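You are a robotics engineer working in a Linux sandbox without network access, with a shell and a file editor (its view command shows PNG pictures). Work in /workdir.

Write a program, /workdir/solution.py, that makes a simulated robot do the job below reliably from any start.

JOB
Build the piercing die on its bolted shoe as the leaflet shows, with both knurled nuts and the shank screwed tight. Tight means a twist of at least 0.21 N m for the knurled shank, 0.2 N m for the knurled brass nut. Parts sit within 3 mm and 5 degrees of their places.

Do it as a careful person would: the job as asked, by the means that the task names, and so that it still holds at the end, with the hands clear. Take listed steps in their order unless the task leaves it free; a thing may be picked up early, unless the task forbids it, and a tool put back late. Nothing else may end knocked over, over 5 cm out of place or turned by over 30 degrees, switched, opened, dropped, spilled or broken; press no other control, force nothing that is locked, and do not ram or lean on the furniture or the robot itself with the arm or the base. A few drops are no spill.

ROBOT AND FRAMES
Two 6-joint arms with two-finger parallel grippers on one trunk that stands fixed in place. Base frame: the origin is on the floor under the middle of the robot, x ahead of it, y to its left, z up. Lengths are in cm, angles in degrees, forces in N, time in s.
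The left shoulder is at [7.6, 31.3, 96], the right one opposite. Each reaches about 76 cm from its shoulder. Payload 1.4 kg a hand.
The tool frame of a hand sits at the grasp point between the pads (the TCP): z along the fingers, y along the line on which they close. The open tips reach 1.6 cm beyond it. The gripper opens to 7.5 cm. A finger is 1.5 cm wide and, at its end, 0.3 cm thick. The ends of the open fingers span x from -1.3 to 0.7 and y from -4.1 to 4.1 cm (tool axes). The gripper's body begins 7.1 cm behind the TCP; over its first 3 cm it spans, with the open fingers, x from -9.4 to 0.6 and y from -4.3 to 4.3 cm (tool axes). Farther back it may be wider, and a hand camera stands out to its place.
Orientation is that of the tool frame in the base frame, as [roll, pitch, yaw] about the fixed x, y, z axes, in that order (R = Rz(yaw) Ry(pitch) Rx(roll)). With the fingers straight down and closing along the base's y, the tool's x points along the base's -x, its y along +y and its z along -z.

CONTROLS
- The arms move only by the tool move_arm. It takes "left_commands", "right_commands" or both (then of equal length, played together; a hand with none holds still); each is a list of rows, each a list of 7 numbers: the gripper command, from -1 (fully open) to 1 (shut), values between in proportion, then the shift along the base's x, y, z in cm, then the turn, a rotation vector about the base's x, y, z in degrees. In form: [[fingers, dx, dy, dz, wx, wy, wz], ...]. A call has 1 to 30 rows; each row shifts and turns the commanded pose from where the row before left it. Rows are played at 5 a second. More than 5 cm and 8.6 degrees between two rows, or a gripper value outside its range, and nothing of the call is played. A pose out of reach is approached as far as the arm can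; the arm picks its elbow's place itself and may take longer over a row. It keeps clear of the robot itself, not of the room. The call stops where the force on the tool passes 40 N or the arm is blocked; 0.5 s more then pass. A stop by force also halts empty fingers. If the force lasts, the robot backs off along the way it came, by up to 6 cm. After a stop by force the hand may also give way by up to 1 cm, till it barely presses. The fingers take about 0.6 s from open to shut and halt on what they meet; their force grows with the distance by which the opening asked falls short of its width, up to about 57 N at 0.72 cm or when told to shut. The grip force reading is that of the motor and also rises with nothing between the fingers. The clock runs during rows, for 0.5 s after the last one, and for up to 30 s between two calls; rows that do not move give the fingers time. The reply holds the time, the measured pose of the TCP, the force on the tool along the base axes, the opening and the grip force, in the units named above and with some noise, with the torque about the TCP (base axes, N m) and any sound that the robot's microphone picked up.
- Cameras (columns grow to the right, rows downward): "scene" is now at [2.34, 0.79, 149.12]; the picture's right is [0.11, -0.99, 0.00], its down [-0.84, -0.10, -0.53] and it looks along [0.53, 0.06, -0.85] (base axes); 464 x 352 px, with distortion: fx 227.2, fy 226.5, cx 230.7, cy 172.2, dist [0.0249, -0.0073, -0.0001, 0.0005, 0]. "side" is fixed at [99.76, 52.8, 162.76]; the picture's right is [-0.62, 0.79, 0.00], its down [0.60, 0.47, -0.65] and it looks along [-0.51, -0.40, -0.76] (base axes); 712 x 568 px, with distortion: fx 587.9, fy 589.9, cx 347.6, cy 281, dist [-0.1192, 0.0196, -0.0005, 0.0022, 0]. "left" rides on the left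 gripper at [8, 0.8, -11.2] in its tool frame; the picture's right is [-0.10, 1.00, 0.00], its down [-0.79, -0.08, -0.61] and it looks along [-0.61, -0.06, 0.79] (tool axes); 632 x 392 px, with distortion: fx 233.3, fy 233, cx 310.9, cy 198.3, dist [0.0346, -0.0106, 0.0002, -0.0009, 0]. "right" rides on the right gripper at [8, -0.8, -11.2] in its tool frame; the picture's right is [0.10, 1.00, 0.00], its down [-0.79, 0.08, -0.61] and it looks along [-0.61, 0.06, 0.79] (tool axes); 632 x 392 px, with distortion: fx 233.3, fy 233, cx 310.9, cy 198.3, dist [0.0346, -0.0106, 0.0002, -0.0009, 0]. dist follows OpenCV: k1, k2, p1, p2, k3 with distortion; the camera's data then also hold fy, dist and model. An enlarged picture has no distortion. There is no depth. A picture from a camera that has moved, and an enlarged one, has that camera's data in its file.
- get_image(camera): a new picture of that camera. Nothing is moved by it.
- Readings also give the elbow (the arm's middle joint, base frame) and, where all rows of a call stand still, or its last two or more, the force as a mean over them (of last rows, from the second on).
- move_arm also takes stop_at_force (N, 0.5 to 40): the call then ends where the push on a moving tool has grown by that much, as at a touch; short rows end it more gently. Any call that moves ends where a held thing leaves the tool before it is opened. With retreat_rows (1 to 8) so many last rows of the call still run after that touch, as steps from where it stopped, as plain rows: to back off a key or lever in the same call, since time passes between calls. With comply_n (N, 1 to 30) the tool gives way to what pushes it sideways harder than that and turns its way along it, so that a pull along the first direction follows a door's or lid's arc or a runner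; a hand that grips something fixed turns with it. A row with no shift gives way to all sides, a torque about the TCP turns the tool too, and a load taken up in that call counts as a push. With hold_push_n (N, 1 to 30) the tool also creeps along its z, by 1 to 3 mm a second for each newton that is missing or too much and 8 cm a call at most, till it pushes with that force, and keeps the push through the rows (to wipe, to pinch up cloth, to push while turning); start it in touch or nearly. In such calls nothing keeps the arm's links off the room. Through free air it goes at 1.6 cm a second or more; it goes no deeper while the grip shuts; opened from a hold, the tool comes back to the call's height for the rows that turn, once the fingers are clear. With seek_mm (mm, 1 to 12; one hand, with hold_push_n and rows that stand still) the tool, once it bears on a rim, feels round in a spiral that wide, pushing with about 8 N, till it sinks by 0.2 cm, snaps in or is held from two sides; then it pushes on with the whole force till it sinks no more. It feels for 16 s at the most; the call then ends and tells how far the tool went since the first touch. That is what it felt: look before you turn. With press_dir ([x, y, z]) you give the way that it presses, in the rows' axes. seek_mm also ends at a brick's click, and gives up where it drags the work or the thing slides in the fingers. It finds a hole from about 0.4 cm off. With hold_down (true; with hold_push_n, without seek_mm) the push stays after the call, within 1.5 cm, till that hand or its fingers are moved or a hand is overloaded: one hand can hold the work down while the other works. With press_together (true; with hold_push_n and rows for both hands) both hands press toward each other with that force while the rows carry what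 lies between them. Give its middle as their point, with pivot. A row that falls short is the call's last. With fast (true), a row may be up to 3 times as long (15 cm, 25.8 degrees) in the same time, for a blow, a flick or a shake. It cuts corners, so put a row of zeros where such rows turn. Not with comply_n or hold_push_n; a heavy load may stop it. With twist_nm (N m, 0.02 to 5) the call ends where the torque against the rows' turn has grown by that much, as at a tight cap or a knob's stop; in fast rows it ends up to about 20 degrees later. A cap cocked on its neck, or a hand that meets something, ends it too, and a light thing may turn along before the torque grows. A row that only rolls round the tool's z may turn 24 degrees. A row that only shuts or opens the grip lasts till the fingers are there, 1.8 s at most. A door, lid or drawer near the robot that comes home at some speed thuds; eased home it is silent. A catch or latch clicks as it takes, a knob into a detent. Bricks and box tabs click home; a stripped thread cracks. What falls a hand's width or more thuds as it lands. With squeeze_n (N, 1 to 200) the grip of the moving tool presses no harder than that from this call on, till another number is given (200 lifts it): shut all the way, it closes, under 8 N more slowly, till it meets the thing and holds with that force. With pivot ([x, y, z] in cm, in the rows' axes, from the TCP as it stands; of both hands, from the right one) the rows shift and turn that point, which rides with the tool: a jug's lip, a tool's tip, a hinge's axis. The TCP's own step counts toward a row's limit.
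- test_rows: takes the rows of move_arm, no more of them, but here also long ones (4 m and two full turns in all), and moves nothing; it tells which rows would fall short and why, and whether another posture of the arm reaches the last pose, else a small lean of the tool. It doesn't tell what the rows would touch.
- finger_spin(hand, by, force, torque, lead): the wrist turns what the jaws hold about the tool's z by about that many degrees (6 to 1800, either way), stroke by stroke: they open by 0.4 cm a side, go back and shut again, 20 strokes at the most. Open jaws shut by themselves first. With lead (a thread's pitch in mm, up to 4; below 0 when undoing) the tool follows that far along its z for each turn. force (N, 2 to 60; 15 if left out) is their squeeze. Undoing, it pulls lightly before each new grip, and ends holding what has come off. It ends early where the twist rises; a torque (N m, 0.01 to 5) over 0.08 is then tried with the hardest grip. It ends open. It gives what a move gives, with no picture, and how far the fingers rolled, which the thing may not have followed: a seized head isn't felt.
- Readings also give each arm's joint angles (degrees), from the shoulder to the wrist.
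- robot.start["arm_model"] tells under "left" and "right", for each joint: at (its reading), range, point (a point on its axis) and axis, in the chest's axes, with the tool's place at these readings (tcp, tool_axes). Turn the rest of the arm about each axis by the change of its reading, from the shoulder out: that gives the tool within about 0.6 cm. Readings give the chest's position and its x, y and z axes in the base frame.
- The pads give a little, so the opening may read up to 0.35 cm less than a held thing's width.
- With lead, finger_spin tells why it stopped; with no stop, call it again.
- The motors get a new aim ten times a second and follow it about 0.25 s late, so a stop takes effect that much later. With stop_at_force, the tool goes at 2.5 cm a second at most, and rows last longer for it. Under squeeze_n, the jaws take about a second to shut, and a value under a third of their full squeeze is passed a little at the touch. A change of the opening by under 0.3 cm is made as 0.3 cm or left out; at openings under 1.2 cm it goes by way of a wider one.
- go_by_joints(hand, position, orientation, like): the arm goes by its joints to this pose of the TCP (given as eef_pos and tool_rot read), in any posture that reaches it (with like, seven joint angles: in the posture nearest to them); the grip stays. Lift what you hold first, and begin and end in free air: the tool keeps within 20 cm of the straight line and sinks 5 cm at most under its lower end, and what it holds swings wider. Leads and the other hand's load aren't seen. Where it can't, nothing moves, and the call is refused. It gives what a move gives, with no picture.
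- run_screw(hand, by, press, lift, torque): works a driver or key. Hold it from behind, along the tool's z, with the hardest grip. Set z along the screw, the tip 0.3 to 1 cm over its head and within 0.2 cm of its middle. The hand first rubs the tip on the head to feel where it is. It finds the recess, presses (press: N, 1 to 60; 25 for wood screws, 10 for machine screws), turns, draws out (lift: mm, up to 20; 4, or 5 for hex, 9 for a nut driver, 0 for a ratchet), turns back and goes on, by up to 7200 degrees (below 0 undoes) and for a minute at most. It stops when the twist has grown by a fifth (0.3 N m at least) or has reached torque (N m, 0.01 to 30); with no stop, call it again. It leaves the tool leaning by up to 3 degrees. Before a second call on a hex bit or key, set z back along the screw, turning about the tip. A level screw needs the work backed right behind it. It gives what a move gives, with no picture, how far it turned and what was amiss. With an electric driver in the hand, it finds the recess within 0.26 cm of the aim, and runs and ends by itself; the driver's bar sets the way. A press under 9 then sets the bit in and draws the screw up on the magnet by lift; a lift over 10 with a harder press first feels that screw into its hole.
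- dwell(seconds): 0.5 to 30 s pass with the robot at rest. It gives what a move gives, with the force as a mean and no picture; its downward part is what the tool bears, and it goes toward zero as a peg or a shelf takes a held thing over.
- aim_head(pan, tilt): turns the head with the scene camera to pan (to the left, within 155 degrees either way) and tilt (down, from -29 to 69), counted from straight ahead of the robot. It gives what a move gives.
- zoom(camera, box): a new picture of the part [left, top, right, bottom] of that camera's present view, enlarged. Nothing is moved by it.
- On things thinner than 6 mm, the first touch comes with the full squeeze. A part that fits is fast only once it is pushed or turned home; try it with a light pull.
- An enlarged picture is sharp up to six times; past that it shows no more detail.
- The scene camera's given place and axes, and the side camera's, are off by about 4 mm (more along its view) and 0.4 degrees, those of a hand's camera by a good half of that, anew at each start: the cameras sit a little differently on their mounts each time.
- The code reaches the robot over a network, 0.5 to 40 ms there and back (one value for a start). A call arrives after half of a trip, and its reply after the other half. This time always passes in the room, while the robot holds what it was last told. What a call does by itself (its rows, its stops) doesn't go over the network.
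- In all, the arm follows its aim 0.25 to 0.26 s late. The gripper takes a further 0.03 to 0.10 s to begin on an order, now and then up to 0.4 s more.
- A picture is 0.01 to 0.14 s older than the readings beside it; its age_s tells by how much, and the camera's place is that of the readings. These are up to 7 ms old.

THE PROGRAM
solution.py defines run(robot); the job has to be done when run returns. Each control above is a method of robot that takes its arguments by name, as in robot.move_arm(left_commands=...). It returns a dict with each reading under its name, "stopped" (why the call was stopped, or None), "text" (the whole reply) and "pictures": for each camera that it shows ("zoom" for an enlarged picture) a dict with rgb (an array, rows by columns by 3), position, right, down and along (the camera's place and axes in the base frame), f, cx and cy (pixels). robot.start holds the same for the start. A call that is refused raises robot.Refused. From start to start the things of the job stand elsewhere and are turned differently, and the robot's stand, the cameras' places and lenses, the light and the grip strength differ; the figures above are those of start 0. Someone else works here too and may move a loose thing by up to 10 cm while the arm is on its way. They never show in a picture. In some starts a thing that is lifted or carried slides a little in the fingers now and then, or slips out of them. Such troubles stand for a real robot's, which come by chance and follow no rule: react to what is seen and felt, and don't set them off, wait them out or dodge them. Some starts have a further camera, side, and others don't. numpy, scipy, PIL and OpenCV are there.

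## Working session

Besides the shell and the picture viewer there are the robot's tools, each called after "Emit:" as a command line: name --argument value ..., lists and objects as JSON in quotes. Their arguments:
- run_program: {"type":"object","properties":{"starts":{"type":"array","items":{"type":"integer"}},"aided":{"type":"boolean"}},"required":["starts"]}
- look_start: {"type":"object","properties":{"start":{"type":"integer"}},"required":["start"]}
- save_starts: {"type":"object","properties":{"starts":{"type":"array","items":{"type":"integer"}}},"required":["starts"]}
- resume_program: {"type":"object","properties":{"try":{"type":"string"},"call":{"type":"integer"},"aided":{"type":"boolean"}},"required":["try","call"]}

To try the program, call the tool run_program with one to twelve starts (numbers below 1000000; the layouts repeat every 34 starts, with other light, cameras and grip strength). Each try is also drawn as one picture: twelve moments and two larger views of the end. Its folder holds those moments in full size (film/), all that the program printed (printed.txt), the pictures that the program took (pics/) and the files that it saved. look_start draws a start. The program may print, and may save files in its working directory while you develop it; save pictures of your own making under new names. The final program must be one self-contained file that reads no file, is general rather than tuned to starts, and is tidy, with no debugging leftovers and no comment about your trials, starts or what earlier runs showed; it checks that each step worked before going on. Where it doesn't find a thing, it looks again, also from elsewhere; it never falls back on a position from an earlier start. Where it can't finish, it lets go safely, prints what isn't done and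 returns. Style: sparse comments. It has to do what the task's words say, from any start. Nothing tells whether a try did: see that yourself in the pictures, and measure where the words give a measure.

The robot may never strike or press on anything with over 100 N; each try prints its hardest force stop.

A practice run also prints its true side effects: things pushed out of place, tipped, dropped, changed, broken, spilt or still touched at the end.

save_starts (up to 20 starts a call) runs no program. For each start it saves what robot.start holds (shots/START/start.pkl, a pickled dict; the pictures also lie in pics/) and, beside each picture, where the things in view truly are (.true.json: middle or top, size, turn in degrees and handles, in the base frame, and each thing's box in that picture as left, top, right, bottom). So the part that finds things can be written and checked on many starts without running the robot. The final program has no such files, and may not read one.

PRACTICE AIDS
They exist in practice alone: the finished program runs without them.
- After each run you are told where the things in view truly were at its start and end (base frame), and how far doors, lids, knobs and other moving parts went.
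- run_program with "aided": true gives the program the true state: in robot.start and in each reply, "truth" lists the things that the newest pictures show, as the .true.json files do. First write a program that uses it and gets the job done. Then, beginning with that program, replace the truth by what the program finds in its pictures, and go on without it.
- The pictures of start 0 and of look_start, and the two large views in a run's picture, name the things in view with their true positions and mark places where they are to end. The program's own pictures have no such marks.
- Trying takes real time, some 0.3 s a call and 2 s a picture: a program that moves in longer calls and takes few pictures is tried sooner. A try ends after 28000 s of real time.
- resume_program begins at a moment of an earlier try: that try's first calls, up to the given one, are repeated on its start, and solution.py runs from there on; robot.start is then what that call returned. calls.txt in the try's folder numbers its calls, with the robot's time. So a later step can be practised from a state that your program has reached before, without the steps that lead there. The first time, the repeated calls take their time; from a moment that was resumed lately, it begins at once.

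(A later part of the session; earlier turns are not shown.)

View /workdir/runs/015_start2/film.png

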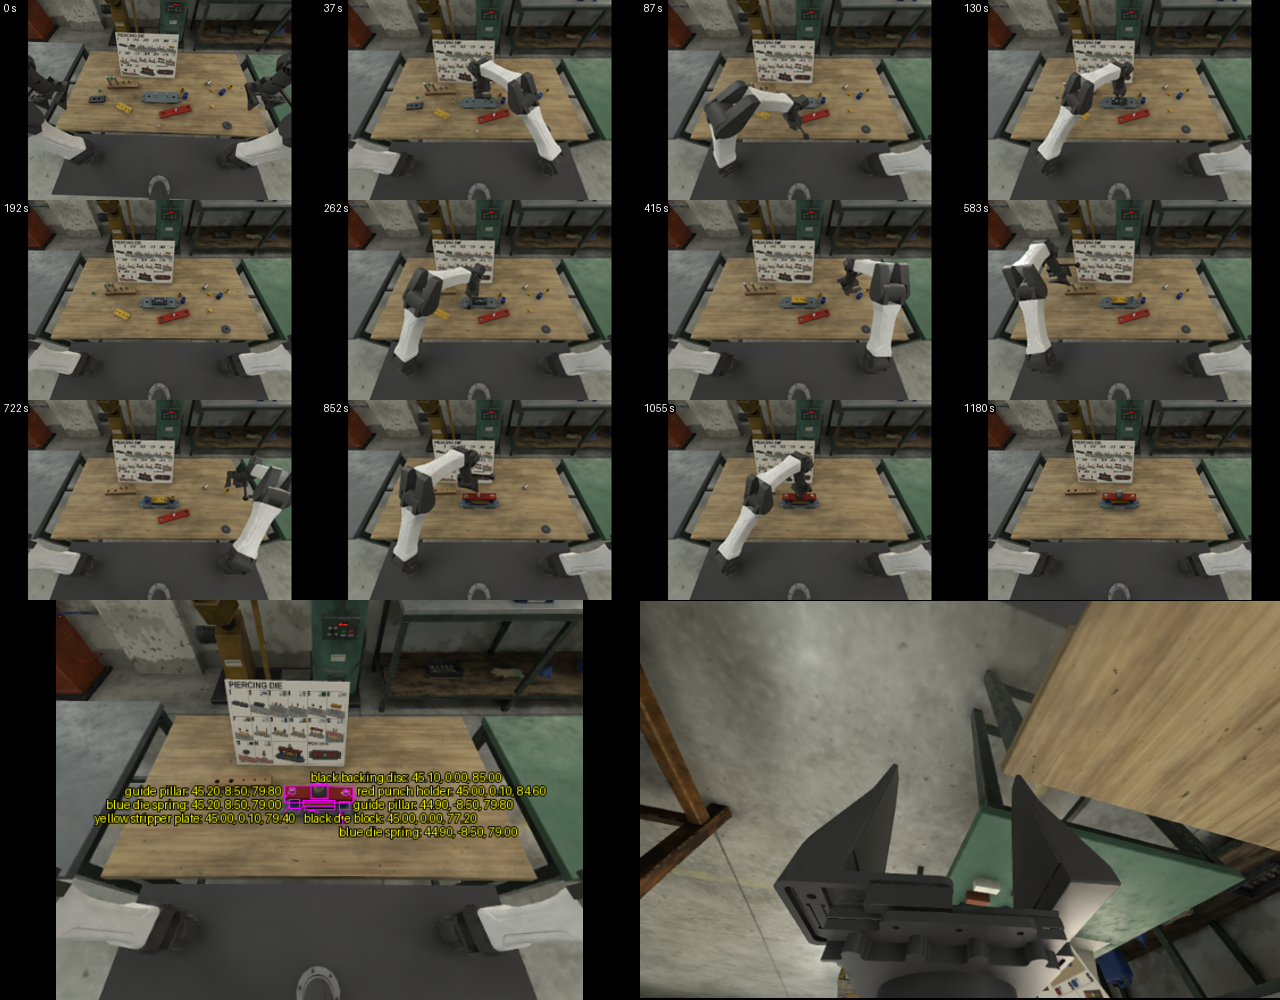

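```bash
cd /workdir; for s in 2 5; do echo == $s; grep "stroke\|SCREW\|came off\|check nut\|check shank" runs/015_start$s/log.txt | cut -c1-170 | grep -v "stroke [0-9]* 0  torque" | tail -75; done
```

```text
== 2
326 322   check nut 0.70 [ 0.02 -0.04  0.85 -0.37  0.23 -0.  ] hand [ 0.06  0.02  0.01  0.06 -0.07  0.  ]
326 322   SCREW right 57 tilt 15 elbow 63
328 325   check nut 0.71 [ 0.03 -0.02  0.79  0.04  0.07  0.  ] hand [ 0.03 -0.08  0.08  0.13 -0.11 -0.16]
331 328   check nut 0.70 [ 0.02 -0.01  0.78  0.12  0.1   0.  ] hand [ 0.13 -0.08 -0.03 -0.03 -0.05 -0.13]
334 335   check nut 0.63 [ 0.02 -0.01  0.7   0.07  0.13 -0.  ] hand [ 0.01  0.2   0.03  0.23 -0.21  0.14]
337 342   check nut 0.65 [ 0.02 -0.02  0.62  0.13  0.22  0.  ] hand [-0.    0.06 -0.03 -0.09 -0.13  0.12]
340 350   check nut 0.62 [ 0.02 -0.01  0.55  0.14  0.11 -0.  ] hand [ 0.05  0.1   0.04  0.13 -0.2   0.06]
343 357   check nut 0.64 [ 0.02 -0.02  0.47  0.22  0.08 -0.  ] hand [ 0.05  0.08  0.01  0.09 -0.11  0.08]
346 365   check nut 0.66 [ 0.03 -0.02  0.4   0.2   0.07 -0.  ] hand [ 0.04  0.07  0.   -0.04 -0.19  0.09]
350 373   check nut 0.66 [ 0.03 -0.02  0.32  0.24  0.03 -0.  ] hand [ 0.08 -0.01 -0.03  0.04 -0.09 -0.01]
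353 381   check nut 0.69 [ 0.02 -0.01  0.24  0.17  0.04 -0.  ] hand [ 0.09 -0.06 -0.01  0.03 -0.07 -0.2 ]
356 388   check nut 0.69 [ 0.02 -0.02  0.16 -0.01  0.16 -0.  ] hand [ 0.07 -0.06  0.01 -0.04 -0.15 -0.13]
359 396   check nut 0.68 [ 0.02 -0.02  0.08  0.06  0.22 -0.  ] hand [ 0.08 -0.03 -0.   -0.05 -0.14 -0.02]
360 399   stroke 10 0 firm torque 0.05 2.35 51.1 [ 0.17 -0.53  1.17 -1.    0.41 -0.3 ]
361 400   stroke 10 10 firm torque -0.00 2.35 51.5 [ 0.13 -0.11  0.44 -0.67  0.1   0.03]
362 402   stroke 10 20 firm torque 0.02 2.35 50.8 [ 0.05 -0.05  0.38 -0.79 -0.31 -0.09]
363 403   stroke 10 30 firm torque 0.24 2.35 50.9 [-0.07 -0.23  0.67 -0.61 -0.73 -1.37]
364 405   stroke 10 40 firm torque 0.47 2.35 51.0 [-0.33 -0.07  0.35  0.28  0.47 -2.72]
365 406   stroke 10 50 firm torque 0.35 2.3 51.0 [-0.25 -0.34  0.94 -0.49  0.67 -2.02]
367 408   check nut 0.93 [-0.02  0.02  0.07 -0.32 -0.02  0.  ] hand [-0.06  0.07  0.   -0.17  0.08  0.28]
384 434   check nut 0.72 [ 0.04  0.03  0.87  0.25  0.04 -0.  ] hand [ 0.01  0.01 -0.01  0.06 -0.12 -0.04]
384 434   SCREW left 57 tilt 15 elbow 67
387 445   check nut 0.84 [-0.03 -0.04  0.8   0.39 -0.32  0.  ] hand [ 0.02 -0.19  0.05 -0.09 -0.41  0.03]
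391 449   check nut 0.82 [-0.03 -0.05  0.78  0.37 -0.12  0.  ] hand [ 0.18  0.15 -0.01  0.03  0.09  0.15]
396 458   check nut 0.85 [-0.04 -0.04  0.69  0.36 -0.22  0.  ] hand [-0.08 -0.21  0.05 -0.06 -0.33  0.01]
400 467   check nut 0.84 [-0.02 -0.05  0.62  0.35 -0.07  0.  ] hand [0.18 0.13 0.01 0.04 0.01 0.26]
405 476   check nut 0.83 [-0.03 -0.04  0.53  0.28 -0.36  0.  ] hand [ 0.06 -0.17  0.02 -0.12 -0.49  0.12]
409 485   check nut 0.84 [-0.01 -0.05  0.48  0.28 -0.08 -0.  ] hand [ 0.15 -0.07  0.07 -0.04 -0.03 -0.02]
413 493   check nut 0.85 [-0.02 -0.05  0.4   0.3  -0.1   0.  ] hand [ 0.09 -0.06  0.   -0.1   0.01 -0.  ]
417 501   check nut 0.88 [-0.01 -0.06  0.31  0.35 -0.12  0.  ] hand [ 0.04 -0.31  0.04 -0.   -0.13 -0.29]
422 510   check nut 0.87 [-0.02 -0.05  0.25  0.37 -0.04  0.  ] hand [ 0.2  -0.03  0.04 -0.18 -0.14  0.36]
426 519   check nut 0.91 [-0.01 -0.05  0.16  0.31 -0.14  0.  ] hand [-0.04 -0.19 -0.    0.11 -0.22 -0.05]
430 528   check nut 0.88 [-0.03 -0.03  0.08  0.49 -0.25  0.  ] hand [ 0.03  0.05  0.   -0.09 -0.17  0.25]
431 532   stroke 10 0 firm torque 0.04 2.38 51.1 [-0.08 -0.22  0.58 -0.58  0.13 -0.23]
432 533   stroke 10 10 firm torque 0.04 2.38 50.8 [-0.02  0.    0.17 -0.18  0.06 -0.24]
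433 534   stroke 10 20 firm torque -0.01 2.38 51.0 [-0.03  0.62 -0.72  0.79  0.07  0.05]
434 536   stroke 10 30 firm torque 0.21 2.38 51.6 [-0.    0.48 -0.6   0.8   0.02 -1.21]
435 538   stroke 10 40 firm torque 0.44 2.38 51.3 [-0.32  0.47 -0.67  0.88  0.44 -2.51]
436 539   stroke 10 50 firm torque 0.55 2.35 51.0 [-0.17 -0.1   0.47 -0.19  1.06 -3.15]
438 540   check nut 0.84 [ 0.02  0.01  0.07 -0.24  0.35 -0.  ] hand [ 0.17  0.09  0.02  0.   -0.44  0.21]
788 984   check shank 0.98 [-0.03  0.01  0.93  0.17  0.41 -0.  ] hand [ 0.12 -0.1   0.07  0.    0.06  0.08]
788 984   SCREW left 57 tilt 15 elbow 45
790 988   check shank 0.86 [-0.02 -0.03  0.99 -0.01  0.28 -0.  ] hand [-0.03 -0.13  0.05 -0.66  0.08  0.2 ]
794 991   check shank 0.76 [-0.04 -0.    0.98 -0.01  0.23  0.  ] hand [-0.03  0.11 -0.06  0.02  0.15 -0.02]
797 1000   check shank 0.77 [ 0.    0.    0.89  0.07  0.49 -0.  ] hand [ 0.23 -0.11  0.12 -0.38  0.35  0.13]
802 1011   check shank 0.78 [-0.    0.01  0.81  0.06  0.4  -0.  ] hand [-0.03 -0.21  0.06 -0.19  0.42 -0.08]
805 1020   check shank 0.76 [-0.   -0.02  0.71  0.01  0.55 -0.  ] hand [ 0.27  0.    0.14 -0.35  0.42  0.12]
810 1029   check shank 0.76 [-0.01  0.    0.62  0.05  0.43  0.  ] hand [ 0.01 -0.02  0.02 -0.03  0.5   0.16]
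815 1040   check shank 0.78 [-0.01  0.    0.51 -0.03  0.26 -0.  ] hand [ 0.12 -0.06  0.05 -0.24  0.01  0.08]
820 1049   check shank 0.76 [-0.01  0.    0.44  0.01  0.47  0.  ] hand [-0.11 -0.15  0.06 -0.08  0.53 -0.18]
824 1059   check shank 0.78 [ 0.01 -0.02  0.33 -0.03  0.45  0.  ] hand [ 0.17 -0.02  0.07 -0.1   0.31  0.28]
829 1068   check shank 0.77 [-0.   -0.    0.24  0.02  0.27 -0.  ] hand [ 0.16 -0.    0.06 -0.37  0.29  0.3 ]
834 1079   check shank 0.80 [ 0.01 -0.    0.14  0.05  0.23 -0.  ] hand [-0.08 -0.3   0.01 -0.3   0.07 -0.06]
838 1088   check shank 0.74 [-0.01  0.02  0.13  0.   -0.11  0.  ] hand [ 0.03  0.09  0.09 -0.18 -0.08  0.34]
839 1093   stroke 11 0 firm torque 0.24 3.0 46.7 [-0.49  0.58 -0.79  0.68 -0.85 -1.36]
shank: the fingers came off the knurl
862 1109   check shank 0.72 [-0.01  0.    0.04  0.16  0.22 -0.  ] hand [ 0.09 -0.1   0.11 -0.1   0.23 -0.01]
862 1109   SCREW left 53 tilt 15 elbow 45
865 1121   check shank 0.82 [-0.01 -0.01  0.09 -0.14 -0.11 -0.  ] hand [-0.18 -0.09  0.03 -0.42  0.09  0.03]
868 1124   check shank 0.82 [ 0.   -0.01  0.08 -0.12 -0.18 -0.  ] hand [ 0.19  0.08  0.    0.01 -0.17  0.1 ]
869 1129   stroke 1 0 firm torque 0.43 2.98 50.9 [-0.51 -0.79  1.46 -0.67 -1.09 -2.44]
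shank: the fingers came off the knurl
892 1145   check shank 0.71 [-0.01  0.   -0.01  0.25  0.44  0.  ] hand [ 0.16 -0.1   0.02  0.03  0.48 -0.01]
892 1145   SCREW left 52 tilt 15 elbow 46
895 1157   check shank 0.81 [-0.03 -0.02  0.1  -0.22 -0.05 -0.  ] hand [-0.06  0.03  0.11 -0.44  0.16  0.17]
899 1161   check shank 0.80 [-0.03 -0.01  0.09 -0.17  0.01 -0.  ] hand [ 0.    0.05 -0.05  0.23 -0.02  0.  ]
900 1165   stroke 1 0 firm torque 0.28 3.05 50.8 [-0.27 -0.82  0.91 -0.65  0.01 -1.61]
901 1166   stroke 1 10 firm torque 0.44 3.05 51.2 [-0.25 -1.14  1.66 -1.19 -0.12 -2.49]
902 1168   stroke 1 20 firm torque 0.56 3.12 51.6 [-0.16 -1.66  2.5  -1.75 -0.59 -3.22]
904 1170   check shank 0.79 [-0.03  0.01  0.04 -0.23 -0.11 -0.  ] hand [-0.15  0.01  0.06  0.63 -0.35  1.38]
== 5
344 473   stroke 1 0 firm torque 0.49 2.38 51.6 [ 0.   -0.31  0.18 -0.59 -0.23 -2.82]
345 475   stroke 1 10 firm torque 0.32 2.32 51.8 [ 0.04 -0.71  1.05 -1.25 -0.43 -1.83]
346 476   stroke 1 20 firm torque 0.63 2.32 52.0 [ 0.1  -0.43  0.64 -0.97 -1.   -3.6 ]
347 478   stroke 1 30 firm torque 0.48 2.38 51.5 [ 0.21 -0.64  1.02 -1.08 -1.27 -2.73]
349 479   check nut 0.79 [-0.03  0.02  0.04 -0.17 -0.14 -0.  ] hand [-0.05 -0.05  0.03 -0.15 -0.1  -0.01]
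367 498   check nut 0.78 [-0.04 -0.    0.79 -0.05 -0.06 -0.  ] hand [-0.02  0.01  0.01 -0.02 -0.    0.05]
367 498   SCREW right 57 tilt 15 elbow 78
369 505   check nut 0.78 [ 0.03 -0.03  0.79  0.33 -0.03  0.  ] hand [-0.17  0.08 -0.02 -0.23  0.18 -0.01]
372 508   check nut 0.84 [ 0.02 -0.02  0.77  0.34  0.04  0.  ] hand [ 0.07 -0.08 -0.03  0.08  0.01  0.02]
375 516   check nut 0.82 [ 0.03 -0.03  0.7   0.36  0.01  0.  ] hand [ 0.06 -0.05 -0.03  0.14 -0.04 -0.17]
378 524   check nut 0.83 [ 0.02 -0.03  0.62  0.18  0.06 -0.  ] hand [ 0.   -0.01 -0.    0.12 -0.11 -0.06]
381 531   check nut 0.81 [ 0.02 -0.03  0.54  0.15  0.14  0.  ] hand [-0.09 -0.04 -0.05  0.07  0.17 -0.14]
385 540   check nut 0.83 [ 0.01 -0.03  0.46  0.11  0.19  0.  ] hand [-0.09 -0.03 -0.05 -0.04  0.17 -0.01]
388 547   check nut 0.83 [ 0.03 -0.03  0.39  0.3   0.04  0.  ] hand [ 0.03  0.   -0.    0.08 -0.09 -0.14]
391 554   check nut 0.86 [ 0.03 -0.03  0.32  0.36 -0.01  0.  ] hand [-0.02  0.06 -0.04 -0.   -0.05  0.01]
394 562   check nut 0.86 [ 0.03 -0.03  0.24  0.29  0.01  0.  ] hand [-0.03  0.11 -0.04  0.   -0.04  0.07]
397 570   check nut 0.87 [ 0.02 -0.03  0.16  0.28  0.09  0.  ] hand [-0.04 -0.02 -0.06 -0.01  0.06 -0.01]
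400 578   check nut 0.85 [ 0.03 -0.02  0.09  0.35  0.08 -0.  ] hand [-0.03  0.03 -0.01 -0.06 -0.02 -0.01]
401 581   stroke 10 0 firm torque -0.00 2.38 52.4 [-0.31 -0.21  0.3  -0.2   0.2   0.  ]
402 582   stroke 10 10 firm torque -0.05 2.38 52.0 [-0.25 -0.49  0.91 -0.9   0.21  0.31]
403 584   stroke 10 20 firm torque 0.02 2.38 51.9 [-0.03 -0.7   1.25 -1.29 -0.45 -0.1 ]
404 586   stroke 10 30 firm torque 0.22 2.38 52.3 [-0.03 -0.63  1.11 -0.96 -0.97 -1.26]
405 587   stroke 10 40 firm torque 0.54 2.38 51.7 [ 0.08 -0.45  0.78 -0.4  -1.41 -3.08]
406 588   stroke 10 50 firm torque 0.56 2.32 52.2 [ 0.02 -0.13  0.28  0.22 -0.65 -3.19]
408 590   check nut 0.91 [-0.    0.04  0.05 -0.21 -0.03  0.  ] hand [ 0.04 -0.01  0.04 -0.02 -0.33  0.25]
711 957   check shank 0.87 [-0.01 -0.    0.94  0.23 -0.07  0.  ] hand [ 0.02 -0.02  0.01  0.03  0.1  -0.1 ]
711 957   SCREW right 57 tilt 15 elbow 78
713 961   check shank 0.82 [-0.01 -0.02  0.93 -0.07 -0.   -0.  ] hand [-0.08  0.02  0.17 -0.42  0.16  0.17]
715 964   check shank 0.76 [-0.02 -0.02  0.93 -0.14  0.01  0.  ] hand [ 0.01 -0.01 -0.   -0.25  0.02  0.19]
718 973   check shank 0.76 [-0.01 -0.02  0.85 -0.26 -0.05 -0.  ] hand [ 0.08  0.02  0.1  -0.27  0.03  0.05]
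721 982   check shank 0.76 [ 0.   -0.    0.76 -0.18 -0.   -0.  ] hand [ 0.02  0.08  0.11 -0.2  -0.03  0.25]
725 992   check shank 0.76 [-0.02 -0.01  0.66 -0.25  0.06 -0.  ] hand [ 0.1  -0.04  0.13 -0.2   0.04  0.01]
728 1002   check shank 0.75 [-0.02 -0.02  0.58 -0.27  0.1  -0.  ] hand [ 0.04  0.12  0.12 -0.26 -0.04  0.18]
731 1011   check shank 0.77 [-0.04 -0.01  0.47 -0.16  0.21 -0.  ] hand [ 0.07  0.1   0.08 -0.17  0.11  0.27]
734 1020   check shank 0.76 [-0.03 -0.01  0.38 -0.15  0.22  0.  ] hand [ 0.05  0.1   0.1  -0.16  0.18  0.19]
737 1030   check shank 0.77 [-0.03 -0.02  0.29 -0.24  0.22 -0.  ] hand [ 0.06  0.15  0.09 -0.15  0.15  0.23]
740 1038   check shank 0.79 [-0.03 -0.01  0.2  -0.12  0.28  0.  ] hand [ 0.1   0.06  0.07 -0.15  0.05  0.24]
743 1048   check shank 0.77 [-0.04 -0.02  0.1  -0.16  0.34  0.  ] hand [ 0.03  0.12  0.05 -0.18  0.34  0.25]
744 1052   stroke 10 0 firm torque 0.07 3.06 52.5 [-0.16 -0.65  1.4  -1.29 -0.11 -0.39]
745 1054   stroke 10 10 firm torque 0.06 3.06 51.8 [ 0.05 -0.55  1.24 -1.04 -0.21 -0.34]
746 1055   stroke 10 20 firm torque 0.07 3.06 52.3 [ 0.09 -0.77  1.71 -1.52 -0.33 -0.38]
747 1057   stroke 10 30 firm torque 0.34 3.04 52.3 [ 0.17 -0.57  1.32 -0.78 -0.83 -1.97]
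748 1058   stroke 10 40 firm torque 0.28 3.04 52.4 [ 0.19 -0.45  1.24 -0.9  -1.24 -1.59]
749 1060   stroke 10 50 firm torque 0.38 3.11 51.6 [-0.09 -0.25  0.87 -0.36 -0.62 -2.15]
751 1063   check shank 0.76 [-0.01 -0.03 -0.01  0.23  0.2   0.  ] hand [ 0.11 -0.01  0.09  0.19  0.11  1.49]
752 1070   stroke 11 0 firm torque 0.24 2.99 44.9 [-0.56 -0.42  0.94 -0.61 -0.12 -1.4 ]
shank: the fingers came off the knurl
776 1086   check shank 0.87 [ 0.01 -0.02  0.11 -0.14 -0.29 -0.  ] hand [-0.08  0.13  0.15 -0.1  -0.11  0.7 ]
776 1086   SCREW right 57 tilt 15 elbow 78
778 1090   check shank 0.79 [ 0.04 -0.03  0.08 -0.02 -0.29 -0.  ] hand [-0.04 -0.06  0.06 -0.18 -0.09  0.78]
781 1094   check shank 0.75 [-0.01 -0.02  0.02  0.01 -0.    0.  ] hand [ 0.21 -0.08 -0.03  0.13 -0.08  0.24]
782 1099   stroke 1 0 firm torque 0.56 3.08 52.1 [-0.4  -0.27  0.31 -0.38 -0.23 -3.21]
shank: the fingers came off the knurl
805 1114   check shank 0.86 [-0.02 -0.02  0.09 -0.28  0.27  0.  ] hand [ 0.    0.21  0.16 -0.18  0.37 -0.06]
805 1114   SCREW right 57 tilt 15 elbow 79
807 1118   check shank 0.81 [-0.03 -0.    0.05 -0.22  0.4  -0.  ] hand [ 0.03 -0.04  0.07 -0.32  0.29  0.15]
811 1123   check shank 0.76 [-0.04 -0.01  0.01 -0.1   0.48  0.  ] hand [ 0.08 -0.06 -0.05  0.1  -0.02  0.24]
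812 1127   stroke 1 0 firm torque 0.69 3.11 52.2 [-0.17 -0.09 -0.1  -0.15 -0.2  -3.94]
813 1129   stroke 1 10 firm torque 0.29 2.92 42.6 [-0.16 -0.09 -0.05  1.7  -1.1  -1.67]
shank: the fingers came off the knurl
836 1144   check shank 0.86 [-0.01 -0.03  0.11 -0.26 -0.04 -0.  ] hand [ 0.    0.15  0.14 -0.29  0.21  0.05]
836 1144   SCREW right 57 tilt 15 elbow 79
838 1147   check shank 0.80 [-0.04 -0.01  0.05 -0.17  0.44 -0.  ] hand [ 0.06 -0.07 -0.02 -0.38  0.46  0.08]
842 1153   check shank 0.65 [ 0.03  0.01 -0.03 -0.22  1.08  0.  ] hand [-0.12 -0.24 -0.1   0.11 -0.28 -0.08]
843 1157   stroke 1 0 firm torque 0.60 2.45 51.9 [-0.03  0.99  0.16 -1.65  0.82 -3.42]
844 1159   stroke 1 10 firm torque 0.63 2.45 51.5 [ 0.23 -0.35  2.4  -3.43 -0.46 -3.62]
845 1160   stroke 1 20 firm torque 0.68 2.41 51.5 [ 0.8  -0.46  2.66 -2.4  -1.71 -3.92]
shank: the fingers came off the knurl
868 1176   check shank 0.85 [ 0.01 -0.01  0.11  0.15 -0.26 -0.  ] hand [-0.01 -0.23  0.2  -0.06 -0.24  1.26]
868 1176   SCREW right 57 tilt 15 elbow 77
870 1180   check shank 0.81 [ 0.    0.01  0.06  0.07 -0.22  0.  ] hand [-0.11  0.06 -0.06 -0.13  0.04  0.74]
874 1185   check shank 0.78 [-0.04  0.04  0.04  0.13  0.05 -0.  ] hand [ 0.08  0.03 -0.03  0.05  0.14 -0.22]
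875 1190   stroke 1 0 firm torque 0.41 3.11 52.0 [-0.26 -0.73  0.33 -0.49  0.25 -2.32]
876 1191   stroke 1 10 firm torque 0.39 3.02 51.1 [-0.17 -1.75  2.22 -1.19 -0.81 -2.23]
878 1193   check shank 0.83 [ 0.04 -0.01  0.15 -0.1  -0.38 -0.  ] hand [-0.06  0.27  0.21 -0.12 -0.23 -0.25]
```

```bash
cd /workdir; ls runs/015_start5; grep -n -i "stop" runs/015_start*/calls.txt | cut -c1-260 | head -30; sed -n 745,756p runs/015_start5/calls.txt | cut -c1-300; cat src/dev_main.py | head -60
```

```text
calls.txt
film
film.png
log.txt
moves.pkl
pics
printed.txt
solution.py
state
tr
745 1053.9 s move_arm
746 1055.4 s move_arm
747 1057.0 s move_arm
748 1058.5 s move_arm
749 1059.7 s move_arm
750 1062.8 s move_arm
751 1062.8 s zoom
752 1069.7 s move_arm
753 1071.2 s move_arm
754 1072.3 s move_arm
755 1077.8 s move_arm
756 1078.8 s aim_head


import os, sys, pickle, time, traceback
sys.stdout = open('log.txt', 'w', buffering=1)
np.set_printoptions(precision=2, suppress=True, linewidth=200)
DEV = dict(calls=0, t=0.0, n=0, pics=0)
SH = {s.name: s for s in (SHOE, RACK, LEAFLET, BLOCK, STRIPPER, HOLDER, BUTTON, PIN, SPACER, NUT, PILLAR, SPRING, BUSH, PUNCH, DISC, SHANK)}
os.makedirs('tr', exist_ok=True)
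START = int(os.getcwd().split('start')[-1].split('_')[0])


def note(*a):
    print('%d %.0f' % (DEV['calls'], DEV['t']), *a)


def trace(tag, view, bodies, *others):
    im = view.rgb.copy()
    for b in bodies:
        P, _ = outline(view, b, [*bodies, *others], 5)
        for u, v in view.project(apply(b.pose, P)) if len(P) else []:
            im[int(round(v)), int(round(u))] = (255, 0, 255)
    name = 'tr/%04d_%s' % (DEV['calls'], tag)
    while os.path.exists(name + '.jpg'): name += '_'
    cv2.imwrite(name + '.jpg', im[..., ::-1], [cv2.IMWRITE_JPEG_QUALITY, 92])
    pack = lambda b: (b.name, b.pose, b.give, b.expected, b.pivot, b.shape.solids[0].half * 2 if b.name == 'hand' else 0)
    pickle.dump(dict(png=cv2.imencode('.webp', view.rgb, [cv2.IMWRITE_WEBP_QUALITY, 97])[1], f=view.f, centre=view.centre, pose=view.pose,
                     bodies=[pack(b) for b in bodies], others=[pack(b) for b in others]), open(name + '.pkl', 'wb'))


class Counted:
    Refused = None

    def __init__(self, robot):
        self.robot, self.start, self.Refused = robot, robot.start, robot.Refused

    def __getattr__(self, name):
        def call(**kw):
            t0 = time.time()
            r = getattr(self.robot, name)(**kw)
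            DEV.setdefault('real', {}).setdefault(name, []).append(time.time() - t0)
            DEV['calls'] += 1
            DEV['t'] = r.get('t', DEV['t'])
            if 't' in r:
                pickle.dump((name, kw, {k: v for k, v in r.items() if k not in ('pictures', 'arm_model')}), open('moves.pkl', 'ab'))
                DEV['last'] = {k: v for k, v in r.items() if k != 'pictures'}
            if r.get('stopped') or 'out of reach' in r.get('text', '') or 'sound' in r.get('text', '').lower() or 'hear' in r.get('text', '').lower():
                note('   >>', name, r.get('stopped'), '|', ' / '.join(l for l in r['text'].split('\n') if not l.startswith(('left_', 'right_', 'chest', 'head', 't:')))[:500])
            return r
        return call


def checkpoint(job):
    import io
    class P(pickle.Pickler):
        def persistent_id(self, o):
            if isinstance(o, Shape) and o.name in SH: return ('shape', o.name)
            if isinstance(o, Seat): return ('seat', SEATS.index(o))
            if isinstance(o, Counted): return ('robot', '')
            if isinstance(o, type) and globals().get(o.__name__) is o and o.__module__ == Job.__module__: return ('class', o.__name__)
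    os.makedirs('state', exist_ok=True)
```

```bash
cd /workdir; cat src/f_plan.py
```

```text
# ---------------------------------------------------------------- planning

MARGINS = (0, .2, .4, .6, 1., 1.6, 2.4)
TIGHTNESS = np.array([np.inf, 10, 5, 2.5, 1.3, .5, .15, 0])
EYE = np.array([8, 0, -11.2])
DETOUR = 3.5
STROKE_STEP, KNURL_TIP = 4, .45

# One carry: the part is taken at the pose `start`, with the tool at `grasp` in its frame, and brought to the pose `end`.
Carry = namedtuple('Carry', 'cost arm grasp start end final')


def spaced(a, b, step):
    return np.linspace(a, b, int((b - a) / step) + 2)


@lru_cache
def hand_cloud(opening):
    """Points on the hand, its camera and the wrist (tool frame), and the room that each should keep beneath it."""
    points = []
    for z in (1.6, 1.2, .6, -.2, -1.3, -2.3, -3.3, -4.2, -5, -5.8):
        xs = spaced(Finger.back(z) + .05, .6, .5 if z > 0 else 1.1)
        points += [(x, side * (opening / 2 + u), z) for x in xs for u in (0, Finger.thickness(z)) for side in (1, -1)]
    half = max(4.6, opening / 2 + 3.2)
    points += [(x, y, -6.1) for x in spaced(-9.8, 1, 1.4) for y in spaced(-half, half, 1.4)]
    points += [(x, y, -8.8) for x in (-9.8, 1) for y in spaced(-half, half, 1.4)]
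    points += [(x, y, z) for x, z in ((3, -12), (5, -11.5), (7, -10.3), (8.5, -10.3), (9.6, -11.5), (9.6, -13.5)) for y in (-2, 0, 2)]
    points += [(7.5 * np.cos(a) - 4.4, 7.5 * np.sin(a), z) for a in np.arange(0, 6.2, .4) for z in (-15, -22)]
    points = np.array(points)
    return points, .02 + .055 * (TIP - points[:, 2])


def placed(T, P):
    return P @ np.swapaxes(T[..., :3, :3], -1, -2) + T[..., None, :3, 3]


class Room:
    """Height maps of the things on the table, widened by each margin, and a side from which hands should come by choice."""

    def __init__(self, bodies, favour=np.zeros(3)):
        heights, self.favour = relief(bodies), favour
        (x0, x1), (y0, y1) = cells(np.array([[-10, -41], [14, 41.]]))
        heights[x0:x1, y0:y1] = 92
        self.maps = [cv2.dilate(heights, disc(margin / CELL)) for margin in MARGINS]

    def gap(self, P, margin=-1):
        return P[..., 2] - self.maps[margin][cells(P)]

    def clearance(self, T, opening):
        """How many of the margins the hand keeps in each of the poses T."""
        cloud, sink = hand_cloud(round(opening, 1))
        kept = np.zeros(len(T), int)
        for first in range(0, len(T), 500):
            rows = np.arange(first, min(first + 500, len(T)))
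            P = placed(T[rows], cloud)
            at, z = np.ravel_multi_index(cells(P), CELLS), P[..., 2] - sink
            for k in reversed(range(len(MARGINS))):
                free = (z > self.maps[k].take(at)).all(1)
                kept[rows[free]] = k + 1
                rows, at, z = rows[~free], at[~free], z[~free]
        return kept

    def hidden(self, T, point):
        """The share of the way from a point to the hand's camera that is barred."""
        way = placed(T, EYE[None]) - point
        return (self.gap(point + np.linspace(.12, .8, 14)[:, None] * way, 1) < 0).mean(-1)


def upright_grasp(tip, tilt):
    """A hold from above on a part's axis, with the lowest corner of the fingers at a height."""
    cross, sine = np.clip(tilt / 45, -.3, .42), np.sin(np.radians(tilt))
    height = tip + max((.6 - cross) * sine, -(.55 + cross) * sine)
    return frame(height * Z) @ hinge(1, -tilt) @ DOWN @ frame((-cross, 0, -TIP))


def cross_grasp(shape, tilt):
    """A hold on a turned part that lies on its side."""
    grip = shape.grip
    height = max((grip.low + grip.high) / 2, grip.high - 1.3)
    bite = min(.5, apply(shape.lying, height * Z)[2] - .35)
    return frame(height * Z) @ hinge(1, -tilt) @ DOWN @ frame((.1 * bite, 0, bite - TIP))


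def grasps_of(shape, fallen):
    grasps = [upright_grasp(shape.grip.tip, tilt) for tilt in range(-30, 51, 5)]
    # The camera has to see past the block to the end of the shoe, and both ends of the holder.
    if shape is BLOCK:
        grasps = [shifted(G, -2 * X) for G in grasps]
    if shape is HOLDER:
        grasps = [hinge(2, yaw) @ G for yaw in range(45, 136, 15) for G in grasps]
    if fallen:
        grasps += [cross_grasp(shape, side * tilt) for tilt in range(35, 146, 5) for side in (1, -1)]
    cloud, sink = hand_cloud(round(shape.grip.width + 1.2, 1))
    body = Shape('', [Round([(0, shape.grip.width / 2), (shape.high[2], shape.grip.width / 2)])]) if shape.round else shape
    return np.array([G for G in grasps if (body.distance(apply(G, cloud)) > sink).all()])


def is_lying(pose):
    return abs(pose[2, 2]) < .6


def equivalents(shape, pose, rolls=(0,)):
    """The poses that look like this one and in which the fingers close level, or rolled by so much around a lying part."""
    if not shape.round:
        return pose @ hinge(2, np.array([0, 180]))
    if is_lying(pose):
        level = frame(pose[:3, 3], turn(Z * heading(pose[:3, 2])) @ turn(Y * angle(Z, pose[:3, 2])))
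        poses = level @ hinge(2, np.add.outer([0, 180], rolls).ravel())
    else:
        poses = frame(pose[:3, 3], None if pose[2, 2] > 0 else turn(180 * Y)) @ hinge(2, np.arange(0, 360, 12))
    if shape in REVERSIBLE:
        poses = np.concatenate([poses, poses @ frame(shape.high[2] * Z) @ hinge(1, 180)])
        poses = poses[poses[:, 2, 2] > -.6]
    return poses


def strain(arm, T, rise=0.0, bend=52):
    """How hard it is for an arm to take the poses T and to rise from them. It is unsteady with less than a certain bend."""
    low, high = arm.joints_for(T), arm.joints_for(shifted(T, rise * Z))
    left = np.minimum(slack(low), slack(high))
    return np.where(left > 0, 3 * np.maximum(1 - left / 10, 0) ** 2 + (np.maximum(bend - low[..., 2], 0) / 9) ** 2, np.inf)


class Station:
    """A place where a part is taken or set down, with the cost of each arm and grasp there."""

    def __init__(self, room, arms, grasps, poses, opening, rise=5, easy_tilt=30, bend=52, extra=0.0, sight=None):
        self.poses = poses
        T = poses[:, None] @ grasps
        tilt = np.degrees(np.arccos(np.clip(-T[..., 2, 2], -1, 1)))
        cost = np.where(tilt < 62, (tilt / easy_tilt) ** 2, np.inf) + (T[..., 2, 1] / .3) ** 2 + np.reshape(extra, (-1, 1))
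        cost = np.array([cost + norm(room.favour) - T[..., :3, 0] @ room.favour + strain(arm, T, rise, bend) for arm in arms])
        some = np.isfinite(cost).any(0)
        T = T[some]
        sight = T[:, None, :3, 3] + T[:, None, :3, 2] if sight is None else sight
        cost[:, some] += TIGHTNESS[room.clearance(T, min(opening, WIDEST))] + np.minimum(12 * room.hidden(shifted(T, 2 * Z), sight), 3)
        self.cost, self.best = cost.min(1), cost.argmin(1)

    def choice(self, other=0.0):
        """The least cost together with other costs, the numbers of its arm and grasp, and the part's pose."""
        total = self.cost + other
        k, g = np.unravel_index(total.argmin(), total.shape)
        return total[k, g], k, g, self.poses[self.best[k, g]]


def free_spots(room, corners, start):
    """Open places on the table: the best of each strip in front of the robot, and one near the part."""
    P = np.stack(np.meshgrid(np.arange(26, 48, 1.), np.arange(-50, 51, 1.), TABLE + .3), -1).reshape(-1, 3)
    reach = cv2.distanceTransform((room.maps[0] < TABLE + .1).astype(np.uint8), cv2.DIST_L2, 5)[cells(P)] * CELL
    reach = np.minimum(reach, [inland(corners, p) - 2 for p in P])
    merit = np.minimum(reach, 11) - .03 * abs(P[:, 0] - 38) - .01 * norm(P - start)
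    picks = [np.argmax(np.where(abs(P[:, 1] - y) <= 8, merit, -99)) for y in (-40, -24, -8, 8, 24, 40)]
    return [P[k] - .3 * Z for k in picks if reach[k] > 2.5]


def relay_stations(room, corners, arms, body, grasps, fallen):
    shape, stations, opening = body.shape, [], body.shape.grip.width + 1.2
    for spot in free_spots(room, corners, body.middle):
        rests = [shifted(rest, spot) for rest in ([flat(0, 0, 0, yaw) for yaw in range(0, 180, 15)] if not shape.round else [
            flat(0, 0, 0, yaw) @ shape.lying for yaw in range(0, 360, 30)] if fallen else [])]
        for rest in rests:
            P = apply(rest, shape.skin[:200])
            if room.maps[4][cells(P)].max() < TABLE + .1 and min(inland(corners, p) for p in P[:20]) > 3:
                stations.append(Station(room, arms, grasps, equivalents(shape, rest), opening))
        if shape.round:
            leans = [0] + ([8, -8, 16, -16] if fallen and shape is SHANK else [])
            poses = [equivalents(shape, frame(spot + Z * shape.high[0] * np.sin(np.radians(abs(lean))))) @ hinge(1, lean) for lean in leans]
            extra = np.repeat(np.square(leans) / 100, len(poses[0])) + 15 * (shape in UNSTEADY)
            stations.append(Station(room, arms, grasps, np.concatenate(poses), opening, extra=extra))
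    return stations


def start_station(room, arms, body, grasps):
    return Station(room, arms, grasps, equivalents(body.shape, body.pose, (0, -7, 7, -14, 14, -21, 21)), body.shape.grip.width + 1.2)


def plan_carry(room, corners, arms, body, goal=None, fallen=False):
    """The first carry of the cheapest way to bring a part to a goal station, or else to any open place."""
    fallen = body.shape.round and (fallen or body.axis[2] < .6)
    grasps = grasps_of(body.shape, fallen)
    start, end = start_station(room, arms, body, grasps), goal(grasps) if goal else None
    if np.isinf(start.cost.min()):
        return None

    def link(a, b, rest=0.0):
        cost, k, g, pose = a.choice(b.cost)
        return Carry(cost + rest, arms[k], grasps[g], pose, b.poses[b.best[k, g]], b is end)

    options = [link(start, end)] if end else []
    if not end or options[0].cost > start.cost.min() + end.cost.min() + DETOUR:
        relays = relay_stations(room, corners, arms, body, grasps, fallen)
        rests = np.array([DETOUR + link(relay, end).cost if end else 0.0 for relay in relays])
        if end and relays:
            costs = np.array([relay.cost.ravel() for relay in relays])
            hops = np.array([(costs + cost).min(1) for cost in costs]) + DETOUR
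            for _ in range(2):
                rests = np.minimum(rests, (hops + rests).min(1))
        options += [link(start, relay, rest) for relay, rest in zip(relays, rests)]
    best = min(options, key=lambda carry: carry.cost, default=None)
    if body.shape in UNSTEADY and not fallen and (not best or best.cost > 15):
        return plan_carry(room, corners, arms, body, goal, True)
    return best if best and np.isfinite(best.cost) else None


def pushed(body, point, way):
    """The poses through which a part slides while a point of it is pushed along a way."""
    poses, point, step, spread = [body.pose], apply(inv(body.pose), point), way / 6, body.shape.radius ** 2 / 3.5
    for _ in range(6):
        middle = apply(poses[-1], body.shape.middle)
        lever = (apply(poses[-1], point) - middle) * (1, 1, 0)
        shift = (spread * step + lever * (lever @ step)) / (spread + lever @ lever)
        poses.append(nudged(poses[-1], np.r_[shift, np.degrees(np.cross(lever, shift)) / spread], middle))
    return np.array(poses)


def plan_shove(room, full_room, corners, arms, body):
    """The arm, and the first and last pose of its shut fingers, that push a part to where it is easiest to take."""
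    P, grasps, options = body.points(), grasps_of(body.shape, body.axis[2] < .6), []
    cloud, floor = hand_cloud(0)[0], P[:, 2].min()
    for way in hinge(2, np.arange(0, 360, 30))[:, :3, 0]:
        aside = (P - body.middle) @ np.cross(Z, way)
        for share in (0,) if body.shape.round and not is_lying(body.pose) else (-.65, 0, .65):
            row = P[abs(aside - share * aside.max()) < .4]
            point = row[(row @ way).argmin()] * (1, 1, 0) + floor * Z
            for length in (3.5, 6):
                slid = pushed(body, point, way * length)
                swept = placed(slid, body.shape.skin[:100]).reshape(-1, 3)
                crowded = np.mean(room.maps[0][cells(swept)] > floor + .3)
                if crowded > .03 or min(inland(corners, p) for p in swept[-20:]) < 2:
                    continue
                after = min(start_station(room, arms, Body(body.shape, slid[-1]), grasps).cost.min(), 20 + nearness(arms, slid[-1]))
                for arm in arms:
                    toward = flat(*point + .3 * Z, heading(point - base_of(arm.side)))
                    T = np.array([toward @ hinge(1, -lean) @ hinge(2, roll) @ DOWN @ frame(-TIP * Z)
                                  for lean in range(0, 46, 15) for roll in range(-90, 91, 45)])
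                    T[:, 2, 3] += floor + .3 - placed(T, cloud)[..., 2].min(1)
                    first = np.concatenate([shifted(T, -way * back) for back in (1.3, 2.2)])
                    last = np.tile(shifted(T, way * (length - .7)), (2, 1, 1))
                    cost = strain(arm, first, 3) + strain(arm, last, 3) + 4 * (1 + first[:, 2, 2])
                    if np.isfinite(cost).any():
                        cost += TIGHTNESS[full_room.clearance(first, 0)] + TIGHTNESS[room.clearance(last, 0)]
                        cost += TIGHTNESS[room.clearance((first + last) / 2, 0)]
                        options.append((cost.min() + after + 200 * crowded + .1 * length, arm, first[cost.argmin()], last[cost.argmin()]))
    best = min(options, key=lambda option: option[0], default=[np.inf])
    return best[1:] if np.isfinite(best[0]) else None


def nearness(arms, pose):
    return min(abs(norm((pose[:3, 3] - base_of(arm.side))[:2]) - 40) for arm in arms)


def lifted(arm, q, level, inward=0.0):
    """The joints with the tool raised to a level: straight up as far as they reach, then by the shoulder."""
    T = arm.pose_at(q)
    out = (T[:3, 3] - base_of(arm.side)) * (1, 1, 0)
    way = Z * max(level - T[2, 3], 0) - unit(out) * np.clip(norm(out) - 35, 0, inward)
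    for step in arm.joints_for(np.array([shifted(T, way * share) for share in np.linspace(.1, 1, 10)])):
        if slack(step) < min(slack(q), 0) - .5:
            break
        q = step
    return q - np.eye(6)[1] * np.degrees(max(level - arm.pose_at(q)[2, 3], 0) / norm(out))


def route(room, arm, goal, opening):
    """Corners in joint space of the lowest way to a goal on which the hand and its load stay well clear."""
    cloud, sink = hand_cloud(round(opening, 1))
    if arm.held:
        load = apply(arm.in_hand, arm.held.shape.skin[:200])
        cloud, sink = np.vstack([cloud, load]), np.r_[sink, np.zeros(len(load))]
    options = []
    lowest = min(arm.pose[2, 3], arm.pose_at(goal)[2, 3])
    for inward in (0, 10):
        for level in np.arange(lowest, 109, 2.):
            corners = [arm.q, lifted(arm, arm.q, level, inward), lifted(arm, goal, level, inward), goal]
            across = np.linspace(*corners[1:3], int(abs(corners[2] - corners[1]).max() / 2.5) + 2)
            ends = np.vstack([np.linspace(*corners[:2], 5), np.linspace(*corners[2:], 5)])
            lack = max(2 - (room.gap(placed(arm.pose_at(across), cloud)) - sink).min(), 0)
            lack += max(-(room.gap(placed(arm.pose_at(ends), cloud), 2) - sink).min(), 0)
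            options.append((round(lack, 1), len(options), corners))
            if lack == 0:
                return corners
    return min(options)[2]


def seat_station(room, arms, seat, pose):
    """The station at a seat, whose pose is given, as a function of the grasps."""
    poses = equivalents(seat.shape, shifted(pose, seat.drop * Z))
    rise = seat.entry - seat.z - seat.drop + 2
    return lambda grasps: Station(room, arms, grasps, poses, seat.shape.grip.width + .7, rise, 24, 64,
                                  sight=pose[:3, 3] + Z * (seat.entry - seat.z + .5))


def viewpoints(room, arm, point, distances, slant=38):
    """Joints from which a hand's camera looks at a point, so many degrees off the fingers' way: one for each of three sides."""
    found, sight = [], turn(-Y * slant) @ Z
    for spin in np.array([-55, 0, 55]) * arm.side:
        poses = np.array([flat(*point, heading(point - base_of(arm.side)) + spin) @ hinge(1, -tilt) @ DOWN @ frame(-EYE - far * sight)
                          for far in distances for tilt in (-10, 0, 10, 20, 30)])
        joints = arm.joints_for(poses)
        fine = (slack(joints) > 5) & (poses[:, 2, 3] > TABLE + 11) & (room.clearance(shifted(poses, -3 * Z), WIDEST) > 6)
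        found += list(joints[fine][:1])
    return found


def stroke_poses(room, arm, place, opening):
    """The best clockwise run of tool poses around an upright part, with its merit."""
    options = []
    for tilt in range(15, 46, 5):
        yaws = heading(place - base_of(arm.side)) + np.arange(120, -121, -STROKE_STEP)
        poses = frame(place) @ hinge(2, yaws) @ upright_grasp(KNURL_TIP, tilt)
        joints = arm.joints_for(poses)
        fine = (slack(joints) > 1) & (room.clearance(poses, opening) > 0)
        for bend in (55, 45, 35):
            run = max(np.split(np.arange(len(fine)), np.flatnonzero(~fine | (joints[:, 2] < bend))), key=len)[1:]
            options.append((len(run) - tilt / 4 + .8 * bend - 99 * (len(run) < 12), poses[run]))
    return max(options, key=lambda option: option[0])
```

```bash
cd /workdir; grep -n ">>" runs/015_start*/log.txt | cut -c1-420
```

```text
runs/015_start2/log.txt:201:163 171    >> move_arm stopped in row 6 (left hand): the force on the tool passed its limit at 40 N (the readings are from after the stop); the commanded pose is now the measured one | left joints allow a turn about the tool's z of: [160.0, -80.0] / stops so far: 1, the hardest at 40 N / stopped in row 6 (left hand): the force on the tool passed its limit at 40 N (the readings are from aft
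runs/015_start2/log.txt:204:164 172    >> move_arm stopped in row 5 (left hand): the force on the tool passed its limit at 40 N (the readings are from after the stop); the commanded pose is now the measured one | left joints allow a turn about the tool's z of: [160.0, -80.0] / stops so far: 2, the hardest at 40 N / stopped in row 5 (left hand): the force on the tool passed its limit at 40 N (the readings are from aft
runs/015_start2/log.txt:223:211 199    >> move_arm None | left hand out of reach, approached as far as the arm can: row 1 (row 1: joint 4 at its end (1 is at the shoulder); short by 0.8 cm and 0.0 degrees) / left joints allow a turn about the tool's z of: [0.0, -30.0] / stops so far: 2, the hardest at 40 N
runs/015_start2/log.txt:234:220 207    >> move_arm stopped in row 4 (left hand): the held thing left the tool; the commanded pose is now the measured one | left joints allow a turn about the tool's z of: [30.0, -20.0] / stops so far: 2, the hardest at 40 N / stopped in row 4 (left hand): the held thing left the tool; the commanded pose is now the measured one
runs/015_start2/log.txt:999:840 1095    >> move_arm stopped in row 4 (left hand): the held thing left the tool; the commanded pose is now the measured one | left joints allow a turn about the tool's z of: [160.0, -70.0] / stops so far: 2, the hardest at 40 N / stopped in row 4 (left hand): the held thing left the tool; the commanded pose is now the measured one
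runs/015_start2/log.txt:1016:870 1130    >> move_arm stopped in row 3 (left hand): the held thing left the tool; the commanded pose is now the measured one | left joints allow a turn about the tool's z of: [170.0, -70.0] / stops so far: 2, the hardest at 40 N / stopped in row 3 (left hand): the held thing left the tool; the commanded pose is now the measured one
runs/015_start4/log.txt:1442:1195 1408    >> move_arm stopped in row 4 (right hand): the held thing left the tool; the commanded pose is now the measured one | right joints allow a turn about the tool's z of: [120.0, -120.0] / stopped in row 4 (right hand): the held thing left the tool; the commanded pose is now the measured one
runs/015_start5/log.txt:363:287 425    >> move_arm stopped in row 6 (right hand): the held thing left the tool; the commanded pose is now the measured one | right joints allow a turn about the tool's z of: [110.0, -130.0] / stopped in row 6 (right hand): the held thing left the tool; the commanded pose is now the measured one
runs/015_start5/log.txt:380:317 451    >> move_arm stopped in row 6 (right hand): the held thing left the tool; the commanded pose is now the measured one | right joints allow a turn about the tool's z of: [150.0, -80.0] / stopped in row 6 (right hand): the held thing left the tool; the commanded pose is now the measured one
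runs/015_start5/log.txt:926:753 1071    >> move_arm stopped in row 5 (right hand): the held thing left the tool; the commanded pose is now the measured one | right joints allow a turn about the tool's z of: [170.0, -70.0] / stopped in row 5 (right hand): the held thing left the tool; the commanded pose is now the measured one
runs/015_start5/log.txt:942:783 1101    >> move_arm stopped in row 6 (right hand): the held thing left the tool; the commanded pose is now the measured one | right joints allow a turn about the tool's z of: [150.0, -90.0] / stopped in row 6 (right hand): the held thing left the tool; the commanded pose is now the measured one
runs/015_start5/log.txt:961:814 1130    >> move_arm stopped in row 4 (right hand): the held thing left the tool; the commanded pose is now the measured one | right joints allow a turn about the tool's z of: [140.0, -100.0] / stopped in row 4 (right hand): the held thing left the tool; the commanded pose is now the measured one
runs/015_start5/log.txt:982:846 1163    >> move_arm stopped in row 5 (right hand): the held thing left the tool; the commanded pose is now the measured one | right joints allow a turn about the tool's z of: [70.0, -170.0] / stopped in row 5 (right hand): the held thing left the tool; the commanded pose is now the measured one
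```

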